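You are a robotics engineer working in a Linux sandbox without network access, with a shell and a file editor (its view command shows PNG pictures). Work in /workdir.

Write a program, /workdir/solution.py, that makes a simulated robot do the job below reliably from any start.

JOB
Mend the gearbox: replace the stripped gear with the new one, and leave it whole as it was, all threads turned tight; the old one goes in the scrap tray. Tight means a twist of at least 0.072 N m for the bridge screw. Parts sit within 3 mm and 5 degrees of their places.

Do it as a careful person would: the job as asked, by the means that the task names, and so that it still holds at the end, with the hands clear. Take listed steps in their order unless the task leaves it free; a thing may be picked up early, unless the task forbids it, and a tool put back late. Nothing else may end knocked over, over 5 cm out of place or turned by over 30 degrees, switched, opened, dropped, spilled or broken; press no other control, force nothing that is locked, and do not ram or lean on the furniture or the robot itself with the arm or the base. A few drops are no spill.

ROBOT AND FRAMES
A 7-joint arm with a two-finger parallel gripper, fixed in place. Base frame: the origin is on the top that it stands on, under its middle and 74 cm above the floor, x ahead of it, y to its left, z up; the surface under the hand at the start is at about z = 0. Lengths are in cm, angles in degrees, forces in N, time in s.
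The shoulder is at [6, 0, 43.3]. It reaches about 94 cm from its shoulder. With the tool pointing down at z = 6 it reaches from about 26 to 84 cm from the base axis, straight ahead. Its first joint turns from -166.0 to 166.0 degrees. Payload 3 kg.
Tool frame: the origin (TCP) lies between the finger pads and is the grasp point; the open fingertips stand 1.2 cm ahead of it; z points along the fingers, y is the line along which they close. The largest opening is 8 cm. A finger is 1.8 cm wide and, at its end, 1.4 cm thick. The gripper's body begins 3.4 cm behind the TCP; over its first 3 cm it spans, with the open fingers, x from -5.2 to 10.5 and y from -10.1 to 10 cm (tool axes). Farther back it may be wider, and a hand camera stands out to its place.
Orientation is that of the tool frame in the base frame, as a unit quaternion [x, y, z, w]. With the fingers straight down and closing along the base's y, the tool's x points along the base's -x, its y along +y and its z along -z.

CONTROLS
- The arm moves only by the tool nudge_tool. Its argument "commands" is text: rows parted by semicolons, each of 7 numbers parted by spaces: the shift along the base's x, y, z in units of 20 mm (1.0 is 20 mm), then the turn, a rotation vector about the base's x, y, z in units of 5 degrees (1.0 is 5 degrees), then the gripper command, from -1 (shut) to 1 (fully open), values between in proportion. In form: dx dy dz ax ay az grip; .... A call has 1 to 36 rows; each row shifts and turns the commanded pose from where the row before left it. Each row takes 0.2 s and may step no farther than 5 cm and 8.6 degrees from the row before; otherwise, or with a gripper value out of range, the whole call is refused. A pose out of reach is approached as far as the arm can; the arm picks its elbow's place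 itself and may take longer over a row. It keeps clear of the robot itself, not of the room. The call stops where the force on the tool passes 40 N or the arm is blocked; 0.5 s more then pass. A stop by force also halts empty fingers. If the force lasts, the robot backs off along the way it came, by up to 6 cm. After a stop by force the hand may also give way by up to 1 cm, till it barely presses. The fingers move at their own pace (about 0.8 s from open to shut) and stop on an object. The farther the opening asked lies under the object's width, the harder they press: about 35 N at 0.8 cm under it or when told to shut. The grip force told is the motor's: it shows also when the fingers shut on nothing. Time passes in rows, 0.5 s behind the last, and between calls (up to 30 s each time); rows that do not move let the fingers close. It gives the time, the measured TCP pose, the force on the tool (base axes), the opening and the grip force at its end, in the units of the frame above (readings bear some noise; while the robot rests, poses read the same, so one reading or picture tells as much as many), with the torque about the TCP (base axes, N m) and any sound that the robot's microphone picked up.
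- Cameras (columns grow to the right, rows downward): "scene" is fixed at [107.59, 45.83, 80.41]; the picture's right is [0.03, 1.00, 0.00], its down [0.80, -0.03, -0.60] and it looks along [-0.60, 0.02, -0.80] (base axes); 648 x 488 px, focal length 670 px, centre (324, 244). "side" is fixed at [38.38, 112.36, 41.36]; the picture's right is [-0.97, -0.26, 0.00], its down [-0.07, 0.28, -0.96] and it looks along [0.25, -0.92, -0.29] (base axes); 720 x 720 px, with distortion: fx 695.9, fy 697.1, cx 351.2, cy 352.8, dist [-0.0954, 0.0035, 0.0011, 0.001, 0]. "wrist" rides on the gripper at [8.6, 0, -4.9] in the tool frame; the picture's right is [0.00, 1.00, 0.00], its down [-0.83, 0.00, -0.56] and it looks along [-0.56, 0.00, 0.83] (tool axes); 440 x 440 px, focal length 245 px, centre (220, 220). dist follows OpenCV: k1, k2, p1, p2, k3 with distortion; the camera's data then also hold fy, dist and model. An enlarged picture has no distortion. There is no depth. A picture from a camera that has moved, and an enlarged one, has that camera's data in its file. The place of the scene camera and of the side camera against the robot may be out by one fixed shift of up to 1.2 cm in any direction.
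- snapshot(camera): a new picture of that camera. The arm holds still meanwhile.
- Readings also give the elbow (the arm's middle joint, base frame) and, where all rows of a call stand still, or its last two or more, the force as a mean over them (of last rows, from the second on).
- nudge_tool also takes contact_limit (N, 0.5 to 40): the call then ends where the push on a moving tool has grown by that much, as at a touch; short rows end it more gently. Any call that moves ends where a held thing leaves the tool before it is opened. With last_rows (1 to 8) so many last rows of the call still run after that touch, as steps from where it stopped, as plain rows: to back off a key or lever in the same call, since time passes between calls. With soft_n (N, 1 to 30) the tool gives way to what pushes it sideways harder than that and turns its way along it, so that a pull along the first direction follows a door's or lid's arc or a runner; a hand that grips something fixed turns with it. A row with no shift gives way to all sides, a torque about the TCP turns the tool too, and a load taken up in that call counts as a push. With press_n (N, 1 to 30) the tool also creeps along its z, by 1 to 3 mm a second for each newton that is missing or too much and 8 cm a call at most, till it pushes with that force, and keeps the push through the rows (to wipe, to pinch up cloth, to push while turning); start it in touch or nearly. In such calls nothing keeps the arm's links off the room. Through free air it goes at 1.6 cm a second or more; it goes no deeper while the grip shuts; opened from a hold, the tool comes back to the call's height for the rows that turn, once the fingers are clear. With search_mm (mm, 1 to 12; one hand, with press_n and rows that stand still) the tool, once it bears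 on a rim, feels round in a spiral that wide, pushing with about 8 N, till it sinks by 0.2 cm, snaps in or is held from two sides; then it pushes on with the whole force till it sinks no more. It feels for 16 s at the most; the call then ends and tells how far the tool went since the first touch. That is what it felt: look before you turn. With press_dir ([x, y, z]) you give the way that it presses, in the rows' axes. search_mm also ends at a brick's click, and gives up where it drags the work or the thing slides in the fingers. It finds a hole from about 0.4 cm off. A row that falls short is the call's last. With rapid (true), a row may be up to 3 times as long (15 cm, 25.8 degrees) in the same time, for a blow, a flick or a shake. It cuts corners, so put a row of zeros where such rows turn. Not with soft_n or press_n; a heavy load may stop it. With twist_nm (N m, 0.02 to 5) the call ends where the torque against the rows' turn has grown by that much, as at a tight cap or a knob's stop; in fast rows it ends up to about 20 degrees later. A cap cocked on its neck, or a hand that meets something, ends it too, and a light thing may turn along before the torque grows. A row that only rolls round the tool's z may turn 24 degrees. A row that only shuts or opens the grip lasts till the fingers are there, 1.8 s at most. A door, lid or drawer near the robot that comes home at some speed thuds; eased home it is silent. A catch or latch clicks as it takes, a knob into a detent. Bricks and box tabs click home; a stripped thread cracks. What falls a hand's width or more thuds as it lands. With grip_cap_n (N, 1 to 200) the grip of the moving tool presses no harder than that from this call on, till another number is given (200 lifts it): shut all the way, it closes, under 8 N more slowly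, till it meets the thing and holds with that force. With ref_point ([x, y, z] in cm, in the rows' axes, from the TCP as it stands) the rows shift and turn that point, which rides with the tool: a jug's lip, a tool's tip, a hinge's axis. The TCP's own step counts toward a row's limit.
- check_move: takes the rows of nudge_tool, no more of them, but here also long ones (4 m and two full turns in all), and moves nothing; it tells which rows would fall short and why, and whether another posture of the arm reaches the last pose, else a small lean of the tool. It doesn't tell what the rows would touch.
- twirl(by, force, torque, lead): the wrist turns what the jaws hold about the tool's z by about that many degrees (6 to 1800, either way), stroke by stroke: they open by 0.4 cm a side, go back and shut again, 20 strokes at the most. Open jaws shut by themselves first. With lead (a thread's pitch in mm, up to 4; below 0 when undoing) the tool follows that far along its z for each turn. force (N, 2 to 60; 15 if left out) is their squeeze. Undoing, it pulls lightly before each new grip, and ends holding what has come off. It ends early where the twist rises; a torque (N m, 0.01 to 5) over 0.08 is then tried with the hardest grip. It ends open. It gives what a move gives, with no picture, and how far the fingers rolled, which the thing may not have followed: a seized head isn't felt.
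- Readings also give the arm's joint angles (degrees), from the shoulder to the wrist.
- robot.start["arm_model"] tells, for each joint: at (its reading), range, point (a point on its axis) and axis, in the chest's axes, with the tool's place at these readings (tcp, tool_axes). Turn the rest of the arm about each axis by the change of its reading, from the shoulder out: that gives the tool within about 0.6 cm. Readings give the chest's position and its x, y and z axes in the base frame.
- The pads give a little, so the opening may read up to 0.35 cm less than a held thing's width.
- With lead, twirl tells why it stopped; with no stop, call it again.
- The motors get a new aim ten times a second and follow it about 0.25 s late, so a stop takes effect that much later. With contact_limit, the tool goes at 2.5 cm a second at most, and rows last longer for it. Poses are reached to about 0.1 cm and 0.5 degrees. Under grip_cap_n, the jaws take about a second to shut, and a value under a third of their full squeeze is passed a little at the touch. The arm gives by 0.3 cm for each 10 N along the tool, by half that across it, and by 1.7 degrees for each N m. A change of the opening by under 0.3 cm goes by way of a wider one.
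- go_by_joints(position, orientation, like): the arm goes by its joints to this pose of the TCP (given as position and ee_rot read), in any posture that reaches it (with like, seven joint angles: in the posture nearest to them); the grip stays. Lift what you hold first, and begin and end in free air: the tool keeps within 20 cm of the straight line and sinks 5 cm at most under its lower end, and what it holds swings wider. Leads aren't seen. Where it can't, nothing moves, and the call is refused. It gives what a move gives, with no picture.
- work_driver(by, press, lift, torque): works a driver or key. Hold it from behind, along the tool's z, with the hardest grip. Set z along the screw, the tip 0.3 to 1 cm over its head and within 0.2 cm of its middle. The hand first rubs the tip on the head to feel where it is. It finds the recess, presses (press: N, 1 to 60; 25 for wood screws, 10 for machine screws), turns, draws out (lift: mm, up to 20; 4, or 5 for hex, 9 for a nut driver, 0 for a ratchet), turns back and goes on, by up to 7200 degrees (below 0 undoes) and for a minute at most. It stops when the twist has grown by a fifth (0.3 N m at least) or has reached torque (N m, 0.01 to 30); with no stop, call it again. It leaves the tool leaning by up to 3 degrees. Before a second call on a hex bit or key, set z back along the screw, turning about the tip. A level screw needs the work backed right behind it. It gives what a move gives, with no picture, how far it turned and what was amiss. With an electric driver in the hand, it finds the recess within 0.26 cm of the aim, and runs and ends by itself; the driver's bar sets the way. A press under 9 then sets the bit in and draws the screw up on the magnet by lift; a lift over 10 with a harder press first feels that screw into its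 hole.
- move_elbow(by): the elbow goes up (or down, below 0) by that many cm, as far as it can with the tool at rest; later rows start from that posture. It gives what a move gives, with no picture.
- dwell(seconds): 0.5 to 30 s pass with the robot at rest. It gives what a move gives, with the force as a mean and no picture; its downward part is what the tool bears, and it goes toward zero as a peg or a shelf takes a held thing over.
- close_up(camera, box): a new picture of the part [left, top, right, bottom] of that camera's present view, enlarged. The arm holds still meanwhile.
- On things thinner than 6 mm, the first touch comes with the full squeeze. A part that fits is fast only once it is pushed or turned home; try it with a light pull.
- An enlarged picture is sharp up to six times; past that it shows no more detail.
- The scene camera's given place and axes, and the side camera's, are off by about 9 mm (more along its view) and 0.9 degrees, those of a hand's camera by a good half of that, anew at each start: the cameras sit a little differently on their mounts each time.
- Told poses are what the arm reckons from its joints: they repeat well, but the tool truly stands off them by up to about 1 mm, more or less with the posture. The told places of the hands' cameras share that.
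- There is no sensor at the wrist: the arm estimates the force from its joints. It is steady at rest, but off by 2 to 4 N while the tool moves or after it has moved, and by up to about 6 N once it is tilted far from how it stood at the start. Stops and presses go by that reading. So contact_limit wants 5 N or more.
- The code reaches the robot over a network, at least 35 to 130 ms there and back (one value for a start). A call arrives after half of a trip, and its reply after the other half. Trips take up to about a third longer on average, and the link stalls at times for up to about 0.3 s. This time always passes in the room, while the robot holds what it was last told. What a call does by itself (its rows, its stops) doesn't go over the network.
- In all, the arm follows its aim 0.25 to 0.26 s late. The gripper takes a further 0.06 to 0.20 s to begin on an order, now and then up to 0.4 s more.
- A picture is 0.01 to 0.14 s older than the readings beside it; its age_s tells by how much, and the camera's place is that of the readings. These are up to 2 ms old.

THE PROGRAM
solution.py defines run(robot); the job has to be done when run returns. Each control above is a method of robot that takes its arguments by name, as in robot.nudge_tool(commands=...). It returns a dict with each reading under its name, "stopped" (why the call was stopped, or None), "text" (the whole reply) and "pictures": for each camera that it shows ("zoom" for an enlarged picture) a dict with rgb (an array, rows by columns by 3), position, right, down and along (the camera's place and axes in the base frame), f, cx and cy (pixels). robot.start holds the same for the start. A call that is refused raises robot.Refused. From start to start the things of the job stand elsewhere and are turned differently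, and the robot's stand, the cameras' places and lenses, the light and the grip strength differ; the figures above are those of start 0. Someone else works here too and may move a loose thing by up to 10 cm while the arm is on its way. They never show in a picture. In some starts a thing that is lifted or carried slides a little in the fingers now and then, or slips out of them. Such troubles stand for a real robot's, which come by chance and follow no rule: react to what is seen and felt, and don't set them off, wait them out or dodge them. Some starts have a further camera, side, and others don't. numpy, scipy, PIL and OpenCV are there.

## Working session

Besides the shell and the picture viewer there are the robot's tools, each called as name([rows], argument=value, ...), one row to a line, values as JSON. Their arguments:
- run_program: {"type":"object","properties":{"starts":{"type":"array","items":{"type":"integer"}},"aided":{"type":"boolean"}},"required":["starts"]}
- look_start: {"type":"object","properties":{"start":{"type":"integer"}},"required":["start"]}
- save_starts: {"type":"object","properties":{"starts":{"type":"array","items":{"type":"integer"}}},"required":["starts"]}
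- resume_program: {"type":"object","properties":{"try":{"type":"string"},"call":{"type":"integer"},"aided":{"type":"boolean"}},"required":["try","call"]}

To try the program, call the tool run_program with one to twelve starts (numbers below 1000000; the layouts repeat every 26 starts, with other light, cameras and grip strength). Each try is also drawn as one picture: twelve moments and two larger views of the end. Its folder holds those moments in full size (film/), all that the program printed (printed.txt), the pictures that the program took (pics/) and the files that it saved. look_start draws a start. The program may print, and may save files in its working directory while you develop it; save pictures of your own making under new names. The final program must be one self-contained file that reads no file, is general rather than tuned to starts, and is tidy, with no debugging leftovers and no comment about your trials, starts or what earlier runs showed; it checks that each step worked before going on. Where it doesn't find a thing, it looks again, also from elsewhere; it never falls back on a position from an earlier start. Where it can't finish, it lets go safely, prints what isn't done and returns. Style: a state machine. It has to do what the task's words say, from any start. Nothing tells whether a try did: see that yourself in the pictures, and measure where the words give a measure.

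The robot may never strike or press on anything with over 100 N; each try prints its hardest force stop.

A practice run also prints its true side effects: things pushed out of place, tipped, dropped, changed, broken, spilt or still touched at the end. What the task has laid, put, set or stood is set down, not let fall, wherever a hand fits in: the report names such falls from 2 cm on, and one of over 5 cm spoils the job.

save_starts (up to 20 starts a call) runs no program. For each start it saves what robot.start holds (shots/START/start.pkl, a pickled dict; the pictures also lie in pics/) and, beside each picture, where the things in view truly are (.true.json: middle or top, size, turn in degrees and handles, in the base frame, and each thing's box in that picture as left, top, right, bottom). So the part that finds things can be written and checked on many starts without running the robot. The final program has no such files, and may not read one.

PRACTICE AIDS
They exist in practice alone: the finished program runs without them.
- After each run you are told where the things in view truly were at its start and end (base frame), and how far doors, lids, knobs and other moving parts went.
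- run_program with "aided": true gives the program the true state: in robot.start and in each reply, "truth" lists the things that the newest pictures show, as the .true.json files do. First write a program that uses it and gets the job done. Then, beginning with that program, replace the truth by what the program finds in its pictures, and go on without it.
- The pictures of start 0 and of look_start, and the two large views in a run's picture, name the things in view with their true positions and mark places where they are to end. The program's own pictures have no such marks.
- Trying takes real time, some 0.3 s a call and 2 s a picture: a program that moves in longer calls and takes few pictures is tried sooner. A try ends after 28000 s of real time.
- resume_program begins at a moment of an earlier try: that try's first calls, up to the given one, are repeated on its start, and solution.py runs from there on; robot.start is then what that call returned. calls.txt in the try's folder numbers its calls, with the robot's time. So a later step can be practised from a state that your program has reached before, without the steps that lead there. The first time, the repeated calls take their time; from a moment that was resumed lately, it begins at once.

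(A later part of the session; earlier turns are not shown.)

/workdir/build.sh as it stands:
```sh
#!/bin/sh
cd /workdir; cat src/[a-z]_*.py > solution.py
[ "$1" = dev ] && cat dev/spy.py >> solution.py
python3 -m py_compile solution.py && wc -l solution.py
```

```bash
cd /workdir && ls runs | tail -20 && sed -n 1,200p runs/076_start262/log.txt | cut -c1-220 | head -150
```

```text
069_start250
069_start251
070_start241
071_start243
072_start244
073_start132
074_start136
075_start139
076_start252
076_start253
076_start254
076_start255
076_start256
076_start257
076_start258
076_start259
076_start260
076_start261
076_start262
076_start263
== find_gearbox call 0 t 0 STATE {'g': None, 'mount': [0.0, 0.0, 0.0, 0.0, 0.0, 0.0], 'shift': [0.0, 0.0, 0.0], 'screws': [], 'mounted': ['stripped gear', 'brass gear', 'bridge'], 'flags': [], 'by': {}, 'pinion': 0.0}
1 find_gearbox snapshot
2 find_gearbox/overlook t1 p[19.7, 35.11, 37.73] h180 e75 j-2,-26 o8.0 F[0, 1, 0]
3 find_gearbox/overlook/swing t7 p[41.74, 33.67, 35.97] h43 e76 j9,-10 o8.0 F[-3, 1, 2]
4 find_gearbox/overlook/look close_up
5 find_gearbox/measure_gearbox/travel/swing t9 p[47.81, 38.44, 25.99] h44 e71 j-14,18 o8.0 F[0, -1, 1]
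6 find_gearbox/measure_gearbox/travel t10 p[47.74, 38.46, 16.96] h45 e67 j-13,29 o8.0 F[-1, 1, 0]
7 find_gearbox/measure_gearbox/look close_up
8 find_gearbox/measure_gearbox/travel t13 p[49.92, 40.62, 17.93] h-45 e66 j6,31 o8.0 F[-1, 1, 0]
9 find_gearbox/measure_gearbox/travel/settle t14 p[49.91, 40.5, 17.95] h-45 e66 j5,30 o8.0 F[-1, 1, 0]
10 find_gearbox/measure_gearbox/look close_up
11 find_gearbox/measure_gearbox/travel t17 p[52.11, 42.73, 17.03] h-135 e64 j20,38 o8.0 F[-2, 0, 2]
12 find_gearbox/measure_gearbox/look close_up
13 find_gearbox/measure_gearbox/travel t20 p[49.91, 40.51, 18.02] h135 e64 j38,39 o8.0 F[0, 2, -1]
14 find_gearbox/measure_gearbox/look close_up
== loosen_screws call 14 t 20.4 STATE {'g': ([50.22344283192168, 40.478308768814486, 0.0], [[-0.7074420600946896, -0.7067713432284742, 0.0], [0.7067713432284742, -0.7074420600946896, 0.0], [0.0, 0.0, 1.0]]), 'mount': [0.
15 loosen_screws/feel_screws/feel_head/touch/travel t26 p[-8.04, 0.01, 10.88] h-45 e62 j3,41 o0.0 F[0, 1, 2] |screw1 [7.8, 0.1, 7.6] y135 t0
16 feel_head/touch/travel/settle t27 p[-8.02, -0.0, 10.92] h-45 e62 j3,41 o0.0 F[-1, 1, 2]
17 feel_head/touch/travel/settle t28 p[-7.89, -0.02, 10.9] h-45 e62 j3,41 o0.0 F[0, 1, 2]
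18 feel_screws/feel_head/touch/lower t30 p[-7.87, -0.07, 9.62] h-45 e61 j3,43 o0.0 F[-4, -1, 9]
19 loosen_screws/feel_screws/feel_head/touch t31 p[-7.87, -0.02, 10.56] h-45 e61 j2,41 o0.0 F[-2, 0, -1]
20 loosen_screws/feel_screws/pinch t35 p[-8.04, 0.04, 9.28] h-150 e60 j23,47 o0.8 F[0, -1, 2]
21 loosen_screws/feel_screws/pinch t40 p[-7.94, 0.1, 9.28] h120 e57 j37,53 o0.8 F[-2, -1, 1]
22 loosen_screws/feel_screws/let_go_of_screw t41 p[-7.99, -0.03, 10.28] h120 e58 j37,52 o1.79 F[-2, 2, 0]
23 loosen_screws/feel_screws/feel_head/touch/travel t48 p[7.92, -0.01, 10.89] h-45 e62 j4,40 o0.0 F[0, 1, 1]
24 feel_screws/feel_head/touch/lower t50 p[7.9, 0.02, 9.63] h-45 e61 j4,42 o0.0 F[-3, -2, 9]
25 loosen_screws/feel_screws/feel_head/touch t51 p[7.89, 0.03, 10.65] h-45 e62 j4,40 o0.0 F[-1, 0, -2]
26 loosen_screws/feel_screws/pinch t55 p[7.76, 0.02, 9.31] h-135 e60 j22,45 o0.77 F[1, 1, 1]
27 loosen_screws/feel_screws/pinch t60 p[7.79, 0.1, 9.32] h135 e58 j35,51 o0.77 F[-3, -1, 2]
28 loosen_screws/feel_screws/let_go_of_screw t62 p[7.73, 0.03, 10.31] h135 e59 j36,50 o1.79 F[-1, -1, -1]
29 loosen_screws/unscrew/feel_head/touch/travel t68 p[-7.87, -0.02, 10.88] h-45 e62 j6,41 o0.0 F[0, 2, 1]
30 unscrew/feel_head/touch/lower t70 p[-7.9, 0.03, 9.63] h-45 e61 j6,43 o0.0 F[-5, -2, 12] STOP stopped in row 8: the force on the tool changed by as much as was aske
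31 loosen_screws/unscrew/feel_head/touch t71 p[-7.89, 0.0, 10.63] h-45 e62 j6,41 o0.0 F[0, 0, -1]
32 loosen_screws/unscrew/pinch t76 p[-7.82, -0.01, 9.35] h120 e57 j38,54 o0.74 F[-1, 1, 0]
33 loosen_screws/unscrew t80 p[-7.92, -0.08, 9.42] h40 e61 j-11,44 o0.74 F[2, -3, 2] |screw0 [-7.9, 0.0, 7.7] y56 t0
34 loosen_screws/unscrew/pinch t86 p[-7.86, -0.01, 9.42] h120 e57 j38,53 o0.74 F[0, 1, 1]
35 loosen_screws/unscrew t89 p[-7.89, -0.02, 9.47] h40 e61 j-12,44 o0.74 F[-1, 0, 2] |screw0 [-7.9, 0.0, 7.8] y-24 t0
36 loosen_screws/unscrew/pinch t95 p[-7.92, 0.0, 9.45] h120 e57 j38,54 o0.77 F[1, 1, 2] |screw0 [-7.9, 0.0, 7.8] y-25 t0
37 loosen_screws/unscrew t98 p[-7.9, 0.03, 9.53] h40 e61 j-11,43 o0.74 F[0, -3, 3] |screw0 [-7.9, 0.0, 7.8] y-109 t0
38 loosen_screws/unscrew/pinch t104 p[-7.88, -0.01, 9.45] h120 e57 j38,53 o0.8 F[0, 0, 0]
39 loosen_screws/unscrew t107 p[-7.91, -0.02, 9.5] h40 e61 j-11,44 o0.8 F[0, -2, 3] |screw0 [-7.9, 0.0, 7.9] y170 t0
40 loosen_screws/unscrew/pinch t113 p[-7.88, -0.0, 9.52] h120 e57 j38,53 o0.8 F[1, 1, 2] |screw0 [-7.9, 0.0, 7.9] y171 t0
41 loosen_screws/unscrew t116 p[-7.89, -0.01, 9.59] h40 e61 j-11,43 o0.8 F[-1, 0, 4] |screw0 [-7.9, 0.0, 7.9] y88 t0
42 loosen_screws/unscrew/pinch t122 p[-7.89, -0.01, 9.55] h120 e57 j38,53 o0.8 F[1, 1, 1]
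43 loosen_screws/unscrew t125 p[-7.9, -0.02, 9.61] h40 e61 j-11,43 o0.8 F[-2, 0, 3] |screw0 [-7.9, 0.0, 8.0] y8 t0
44 loosen_screws/unscrew/pinch t131 p[-7.88, -0.01, 9.59] h120 e57 j38,53 o0.8 F[1, 1, 1]
45 loosen_screws/unscrew t134 p[-7.9, -0.03, 9.64] h40 e61 j-11,43 o0.8 F[1, -2, 3] |screw0 [-7.9, 0.0, 8.1] y-72 t0
46 loosen_screws/unscrew/pinch t140 p[-7.85, -0.02, 9.6] h120 e57 j39,54 o0.8 F[1, 1, 0]
47 loosen_screws/unscrew t143 p[-7.86, -0.0, 9.63] h40 e61 j-10,43 o0.8 F[0, 1, -1] |screw0 [-7.9, 0.0, 8.2] y-155 t0
48 loosen_screws/unscrew t144 p[-7.86, -0.01, 10.03] h40 e61 j-11,43 o0.8 F[-1, 0, 0] |screw0 [-7.8, -0.1, 8.6] y-156 t0
49 loosen_screws/unscrew t146 p[-7.88, -0.02, 9.75] h40 e61 j-10,43 o0.8 F[0, 0, 2] |screw0 [-7.8, -0.1, 8.3] y-156 t0
50 loosen_screws/unscrew/let_go_of_screw t147 p[-7.82, -0.04, 10.8] h40 e62 j-11,42 o1.79 F[-1, 0, -1] |screw0 [-7.9, 0.0, 8.1] y-156 t0
51 loosen_screws/unscrew/feel_head/touch/travel t151 p[7.85, -0.1, 10.99] h-45 e62 j4,40 o0.0 F[0, 1, 1]
52 feel_head/touch/travel/settle t152 p[7.89, 0.03, 10.99] h-45 e62 j4,40 o0.0 F[0, 0, 1]
53 unscrew/feel_head/touch/lower t154 p[7.87, 0.03, 9.66] h-45 e61 j5,42 o0.0 F[-1, -2, 9]
54 loosen_screws/unscrew/feel_head/touch t155 p[7.88, 0.05, 10.61] h-45 e62 j5,40 o0.0 F[-2, 1, 0]
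55 loosen_screws/unscrew/pinch t161 p[7.85, -0.05, 9.34] h135 e58 j36,51 o0.8 F[0, 2, 1]
56 loosen_screws/unscrew t164 p[7.9, 0.02, 9.39] h56 e61 j-15,43 o0.8 F[0, 0, 3] |screw1 [7.9, -0.0, 7.7] y55 t0
57 loosen_screws/unscrew/pinch t169 p[7.88, -0.0, 9.43] h135 e58 j36,51 o0.77 F[1, 2, 1]
58 loosen_screws/unscrew t172 p[7.88, 0.0, 9.48] h55 e61 j-16,43 o0.77 F[-1, 1, 1] |screw1 [7.9, -0.0, 7.8] y-25 t0
59 loosen_screws/unscrew/pinch t178 p[7.86, -0.04, 9.45] h135 e58 j36,51 o0.74 F[0, 0, 2]
60 loosen_screws/unscrew t181 p[7.89, -0.0, 9.52] h56 e61 j-15,43 o0.74 F[0, -2, 2] |screw1 [7.9, -0.0, 7.8] y-103 t0
61 loosen_screws/unscrew/pinch t187 p[7.85, -0.03, 9.5] h135 e58 j36,50 o0.77 F[1, 2, 2]
62 loosen_screws/unscrew t190 p[7.92, 0.03, 9.6] h55 e61 j-16,43 o0.74 F[-1, 0, 3] |screw1 [7.9, -0.0, 7.9] y175 t0
63 loosen_screws/unscrew/pinch t196 p[7.91, -0.01, 9.5] h135 e58 j36,51 o0.8 F[-1, 2, 1]
64 loosen_screws/unscrew t199 p[7.9, -0.06, 9.57] h55 e61 j-15,43 o0.8 F[1, 2, 2] |screw1 [7.9, -0.0, 7.9] y94 t0
65 loosen_screws/unscrew/pinch t205 p[7.86, -0.04, 9.56] h135 e58 j36,51 o0.8 F[-1, 2, 1]
66 loosen_screws/unscrew t208 p[7.89, -0.0, 9.62] h56 e61 j-15,43 o0.8 F[-1, -1, 2] |screw1 [7.9, -0.0, 8.0] y11 t0
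67 loosen_screws/unscrew/pinch t215 p[7.86, -0.04, 9.6] h135 e58 j36,51 o0.8 F[-1, 1, 2]
68 loosen_screws/unscrew t218 p[7.89, 0.03, 9.66] h56 e61 j-16,43 o0.8 F[-1, 0, 3] |screw1 [7.9, -0.0, 8.1] y-68 t0
69 loosen_screws/unscrew/pinch t224 p[7.86, -0.01, 9.62] h135 e58 j36,51 o0.8 F[0, 2, 1]
70 loosen_screws/unscrew t227 p[7.93, 0.03, 9.66] h55 e61 j-16,43 o0.8 F[-1, 1, 2] |screw1 [7.9, -0.0, 8.1] y-148 t0
71 loosen_screws/unscrew t228 p[7.95, 0.05, 10.03] h55 e61 j-16,43 o0.8 F[-1, 1, 0] |screw1 [7.9, -0.0, 8.5] y-148 t0
72 loosen_screws/unscrew t230 p[7.94, 0.03, 9.75] h55 e61 j-16,43 o0.8 F[0, 1, 0] |screw1 [7.9, -0.0, 8.2] y-148 t0
73 loosen_screws/unscrew/let_go_of_screw t231 p[7.91, 0.03, 10.75] h55 e62 j-16,42 o1.79 F[0, 1, -2] |screw1 [7.9, -0.0, 8.1] y-148 t0
== remove_bridge call 73 t 231.3 STATE {'g': ([50.21005532388872, 40.29104096962734, 0.0], [[-0.7074420600946896, -0.7067713432284742, 0.0], [0.7067713432284742, -0.7074420600946896, 0.0], [0.0, 0.0, 1.0]]), 'mount': [0.
74 remove_bridge/take_off/survey/overlook t234 p[7.88, 0.1, 34.03] h55 e72 j-24,16 o7.94 F[-1, 1, 0]
75 remove_bridge/take_off/survey/overlook/swing t236 p[0.49, 10.42, 36.06] h42 e76 j7,-10 o7.94 F[0, 0, 1]
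76 remove_bridge/take_off/survey/overlook/look close_up
77 remove_bridge/take_off/fetch/pick/travel/swing t238 p[-0.04, -0.01, 25.99] h-45 e70 j-1,21 o7.94 F[-1, 0, 0]
78 remove_bridge/take_off/fetch/pick/travel t240 p[0.06, 0.06, 11.77] h-45 e63 j-2,39 o3.94 F[-2, 0, 1]
79 take_off/fetch/pick/lower t243 p[0.04, 0.03, 8.71] h-45 e61 j-2,43 o3.94 F[0, 1, 2]
80 remove_bridge/take_off/fetch/pick/grasp t246 p[0.04, 0.03, 8.72] h-45 e61 j-2,43 o2.37 F[0, 1, 1]
81 remove_bridge/take_off/fetch/pick t247 p[0.05, 0.06, 10.06] h-45 e62 j-3,41 o2.37 F[1, 2, -3] |bridge [0.1, 0.1, 9.0] y135 t6 in[-0.03, 0.0, 1.06] |screw1 [7.9, 0.1, 9.9] y-148 t6
82 remove_bridge/take_off/fetch/pick/see_bridge_in_hand/look close_up
83 take_off/fetch/pick/lower t249 p[0.08, -0.01, 8.77] h-45 e61 j-1,43 o2.37 F[-1, 1, 3] |bridge [0.0, 0.0, 7.7] y135 t0 in[0.06, 0.0, 1.07] |screw1 [7.9, -0.0, 8.1] y-148 t0
84 remove_bridge/take_off/fetch/pick/release t251 p[0.07, 0.04, 8.75] h-45 e61 j-1,43 o3.55 F[0, 1, 2]
== loosen_screws call 84 t 250.8 STATE {'g': ([50.21005532388872, 40.29104096962734, 0.0], [[-0.7074420600946896, -0.7067713432284742, 0.0], [0.7067713432284742, -0.7074420600946896, 0.0], [0.0, 0.0, 1.0]]), 'mount': [0.
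85 loosen_screws/unscrew/feel_head/touch/travel t253 p[-7.87, 0.05, 10.94] h-45 e62 j-2,41 o0.0 F[-1, 1, 1]
86 unscrew/feel_head/touch/lower t255 p[-7.9, 0.04, 10.12] h-45 e61 j-2,42 o0.0 F[0, 2, 2] STOP stopped in row 6: the force on the tool changed by as much as was aske
87 loosen_screws/unscrew/feel_head/touch t256 p[-7.86, 0.06, 10.53] h-45 e62 j-2,41 o0.0 F[-1, 2, -1]
88 loosen_screws/unscrew/pinch t261 p[-7.85, -0.01, 9.64] h120 e58 j32,50 o0.8 F[-1, 0, 1]
89 loosen_screws/unscrew t264 p[-7.88, 0.01, 9.63] h40 e60 j-18,45 o0.8 F[0, 1, 1] |screw0 [-7.9, 0.0, 8.1] y-154 t0
90 loosen_screws/unscrew t266 p[-7.89, 0.0, 9.96] h40 e60 j-19,44 o0.8 F[0, 1, 0] |screw0 [-7.9, 0.0, 8.5] y-155 t0
91 loosen_screws/unscrew t267 p[-7.88, 0.0, 9.71] h40 e60 j-18,44 o0.8 F[0, 0, 1] |screw0 [-7.9, 0.0, 8.2] y-155 t0
92 loosen_screws/unscrew/let_go_of_screw t269 p[-7.88, 0.05, 10.7] h40 e61 j-19,43 o1.79 F[-1, 0, -1] |screw0 [-7.9, 0.0, 8.1] y-155 t0
93 loosen_screws/unscrew/feel_head/touch/travel t272 p[7.91, -0.08, 10.95] h-45 e62 j-5,40 o0.0 F[0, 0, 1]
94 unscrew/feel_head/touch/lower t274 p[7.96, -0.1, 10.11] h-45 e62 j-5,41 o0.0 F[0, 1, 2] STOP stopped in row 6: the force on the tool changed by as much as was aske
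95 loosen_screws/unscrew/feel_head/touch t275 p[7.93, -0.03, 10.63] h-45 e62 j-5,40 o0.0 F[-1, 1, -1]
96 loosen_screws/unscrew/pinch t280 p[7.91, -0.04, 9.6] h135 e59 j29,47 o0.8 F[0, 1, 2]
97 loosen_screws/unscrew t283 p[7.9, -0.0, 9.6] h55 e60 j-24,45 o0.8 F[0, 1, 0] |screw1 [7.9, -0.0, 8.1] y-146 t0
98 loosen_screws/unscrew t285 p[7.9, 0.02, 9.9] h55 e60 j-24,45 o0.8 F[0, 1, -1] |screw1 [7.9, -0.0, 8.4] y-146 t0
99 loosen_screws/unscrew t286 p[7.9, 0.01, 9.67] h55 e60 j-24,45 o0.8 F[-1, 2, 0] |screw1 [7.9, -0.0, 8.2] y-146 t0
100 loosen_screws/unscrew/let_go_of_screw t288 p[7.91, -0.01, 10.69] h55 e61 j-24,44 o1.79 F[0, -1, -2] |screw1 [7.9, -0.0, 8.1] y-146 t0
== remove_bridge call 100 t 287.7 STATE {'g': ([50.21005532388872, 40.29104096962734, 0.0], [[-0.7074420600946896, -0.7067713432284742, 0.0], [0.7067713432284742, -0.7074420600946896, 0.0], [0.0, 0.0, 1.0]]), 'mount': [0
101 remove_bridge/take_off/survey/overlook t290 p[7.87, 0.0, 34.09] h55 e71 j-37,18 o7.97 F[-2, 0, 0]
102 remove_bridge/take_off/survey/overlook/swing t292 p[0.45, 10.42, 35.99] h43 e76 j8,-10 o7.97 F[-1, 0, 0]
103 remove_bridge/take_off/survey/overlook/look close_up
104 remove_bridge/take_off/fetch/pick/travel/swing t295 p[-0.04, 0.01, 26.02] h-45 e70 j-1,21 o7.97 F[-1, -1, 1]
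105 remove_bridge/take_off/fetch/pick/travel t297 p[0.04, -0.03, 11.74] h-45 e63 j-2,39 o3.97 F[0, 0, 2]
106 take_off/fetch/pick/lower t300 p[0.06, -0.03, 8.71] h-45 e61 j-2,43 o3.97 F[0, 1, 1]
107 remove_bridge/take_off/fetch/pick/grasp t302 p[0.06, -0.03, 8.71] h-45 e61 j-2,43 o2.37 F[0, 1, 2]
108 remove_bridge/take_off/fetch/pick t303 p[0.04, -0.03, 10.23] h-45 e62 j-2,41 o2.37 F[-1, 1, -2] |bridge [0.0, 0.0, 9.2] y135 t0 in[0.03, 0.03, 1.03] |screw0 [-7.9, 0.0, 9.2] y-155 t0 |screw1 [7.9, -0.0, 9.2] y-146 t0
109 remove_bridge/take_off/fetch/pick/see_bridge_in_hand/look close_up
110 take_off/put_aside/set_down/bring/travel t306 p[15.32, -7.83, 10.63] h-42 e57 j-3,52 o0.0 F[-1, 2, 0] STOP stopped in row 9: the held thing left the tool; the commanded pose is  |bridge [4.3, -6.2, 0.3] y136 t0 in[11
111 free_hand/release t308 p[15.03, -7.88, 10.65] h-43 e57 j-3,51 o3.58 F[-1, 1, 0]
112 free_hand t310 p[14.95, -7.86, 12.99] h-43 e58 j-3,48 o4.42 F[-1, 1, -2]
== remove_bridge call 112 t 310.0 STATE {'g': ([50.21005532388872, 40.29104096962734, 0.0], [[-0.7074420600946896, -0.7067713432284742, 0.0], [0.7067713432284742, -0.7074420600946896, 0.0], [0.0, 0.0, 1.0]]), 'mount': [0
113 take_off/lay_flat/find/survey/overlook t312 p[15.01, -7.81, 33.94] h-43 e67 j-4,29 o8.0 F[-1, 2, -1]
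114 take_off/lay_flat/find/survey/overlook/swing t315 p[0.49, 10.44, 35.98] h42 e76 j7,-10 o8.0 F[-1, 1, 1]
115 remove_bridge/take_off/lay_flat/find/survey/overlook/look close_up
116 lay_flat/find/sightings/inspect/travel/swing t320 p[4.32, -11.77, 25.99] h-134 e62 j0,40 o8.0 F[0, 1, 1]
117 lay_flat/find/sightings/inspect/travel t321 p[4.33, -11.69, 13.98] h-134 e56 j0,52 o8.0 F[-1, 1, 1]
118 remove_bridge/take_off/lay_flat/find/sightings/inspect/look close_up
== remove_brass_gear call 118 t 321.2 STATE {'g': ([50.21005532388872, 40.29104096962734, 0.0], [[-0.7074420600946896, -0.7067713432284742, 0.0], [0.7067713432284742, -0.7074420600946896, 0.0], [0.0, 0.0, 1.0]]), 'mount'
119 remove_brass_gear/take_off/survey/overlook t323 p[4.31, -11.65, 33.95] h-134 e65 j-1,34 o8.0 F[-1, 0, 0]
120 remove_brass_gear/take_off/survey/overlook/swing t328 p[0.48, 10.35, 35.99] h42 e76 j7,-10 o8.0 F[-1, 0, 1]
121 remove_brass_gear/take_off/survey/overlook/look close_up
122 remove_brass_gear/take_off/fetch/pick/travel/swing t331 p[3.77, 0.03, 25.97] h-45 e70 j-2,21 o8.0 F[-1, 1, 1]
123 remove_brass_gear/take_off/fetch/pick/travel t333 p[3.83, -0.09, 10.57] h-45 e62 j-2,40 o3.78 F[-1, 2, 2]
124 fetch/pick/travel/settle t334 p[3.78, 0.01, 10.56] h-45 e62 j-2,40 o3.78 F[0, 2, 1]
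125 take_off/fetch/pick/lower t336 p[3.84, 0.05, 7.53] h-45 e60 j-1,44 o3.78 F[-1, 1, 1]
126 remove_brass_gear/take_off/fetch/pick/grasp t339 p[3.85, 0.01, 7.52] h-45 e60 j-1,44 o2.18 F[0, 2, -1]
127 remove_brass_gear/take_off/fetch/pick t341 p[3.88, 0.02, 10.59] h-45 e62 j-1,40 o0.0 F[0, 2, 1] STOP stopped in row 10: the held thing left the tool; the commanded pose is
128 free_hand/release t343 p[3.88, 0.02, 10.59] h-45 e62 j-1,40 o3.39 F[0, 1, 0]
129 free_hand t345 p[3.89, 0.08, 12.99] h-45 e64 j-1,37 o4.19 F[-2, 2, -2]
== remove_brass_gear call 129 t 345.0 STATE {'g': ([50.21005532388872, 40.29104096962734, 0.0], [[-0.7074420600946896, -0.7067713432284742, 0.0], [0.7067713432284742, -0.7074420600946896, 0.0], [0.0, 0.0, 1.0]]), 'mount'
130 remove_brass_gear/take_off/survey/overlook t347 p[3.92, 0.04, 33.92] h-45 e72 j-4,14 o8.0 F[-1, 0, 0]
131 remove_brass_gear/take_off/survey/overlook/swing t350 p[0.5, 10.4, 36.01] h43 e76 j9,-10 o8.0 F[0, 1, 1]
132 remove_brass_gear/take_off/survey/overlook/look close_up
133 remove_brass_gear/take_off/fetch/pick/travel/swing t352 p[3.75, 0.01, 25.98] h-45 e70 j0,21 o8.0 F[0, -1, 1]
134 remove_brass_gear/take_off/fetch/pick/travel t354 p[3.85, -0.02, 10.53] h-45 e62 j-1,40 o3.74 F[-1, 1, 1]
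135 take_off/fetch/pick/lower t357 p[3.87, -0.01, 7.49] h-45 e60 j-1,44 o3.74 F[0, 1, 1]
136 remove_brass_gear/take_off/fetch/pick/grasp t360 p[3.87, -0.02, 7.5] h-45 e60 j-1,44 o2.18 F[0, 1, 1]
137 remove_brass_gear/take_off/fetch/pick t362 p[3.92, -0.06, 11.07] h-45 e62 j-2,40 o2.18 F[0, 0, -2] |brass [3.9, -0.1, 9.9] y135 t0 in[0.02, -0.0, 1.17]
138 take_off/put_aside/set_down/bring/travel t366 p[-12.86, 8.91, 4.17] h-83 e60 j4,44 o2.18 F[0, 1, -1] |brass [-12.9, 9.0, 3.0] y97 t0 in[0.1, 0.03, 1.17]
139 take_off/put_aside/set_down/lower t368 p[-12.89, 8.85, 2.2] h-83 e59 j4,47 o2.18 F[-1, 0, 4] |brass [-13.0, 8.9, 1.0] y97 t0 in[0.12, -0.01, 1.2]
140 remove_brass_gear/take_off/put_aside/set_down/release t370 p[-12.89, 8.87, 2.19] h-83 e59 j4,47 o3.36 F[-1, 2, 1]
141 take_off/lay_flat/find/survey/overlook t373 p[-12.91, 8.99, 34.06] h-83 e74 j8,4 o7.97 F[-1, 1, -2]
142 take_off/lay_flat/find/survey/overlook/swing t376 p[0.47, 10.34, 36.04] h43 e76 j10,-10 o7.97 F[-1, 0, 1]
```

```bash
cd /workdir && ./build.sh && wc -l solution.py && cat runs/076_start262/printed.txt | cut -c1-220 | head -60
```

```text
1430 solution.py
1430 solution.py
remove_bridge: a screw still holds the bridge
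remove_bridge: the bridge has slipped out
remove_brass_gear: the brass gear has slipped out
INJECT new 12 of 15 call 175
fit_new_gear: the new gear has slipped out
fit_brass_gear: the fingers have missed the brass gear
fit_bridge: the fingers have missed the bridge
fit_bridge: the fingers have missed the bridge
fit_bridge: the fingers have missed the bridge
fit_bridge: the fingers have missed the bridge
fit_bridge: the bridge has slipped out
fit_bridge: the fingers have missed the bridge
Not done: fitting the bridge, tightening the screws
t 715.3 calls 302
```

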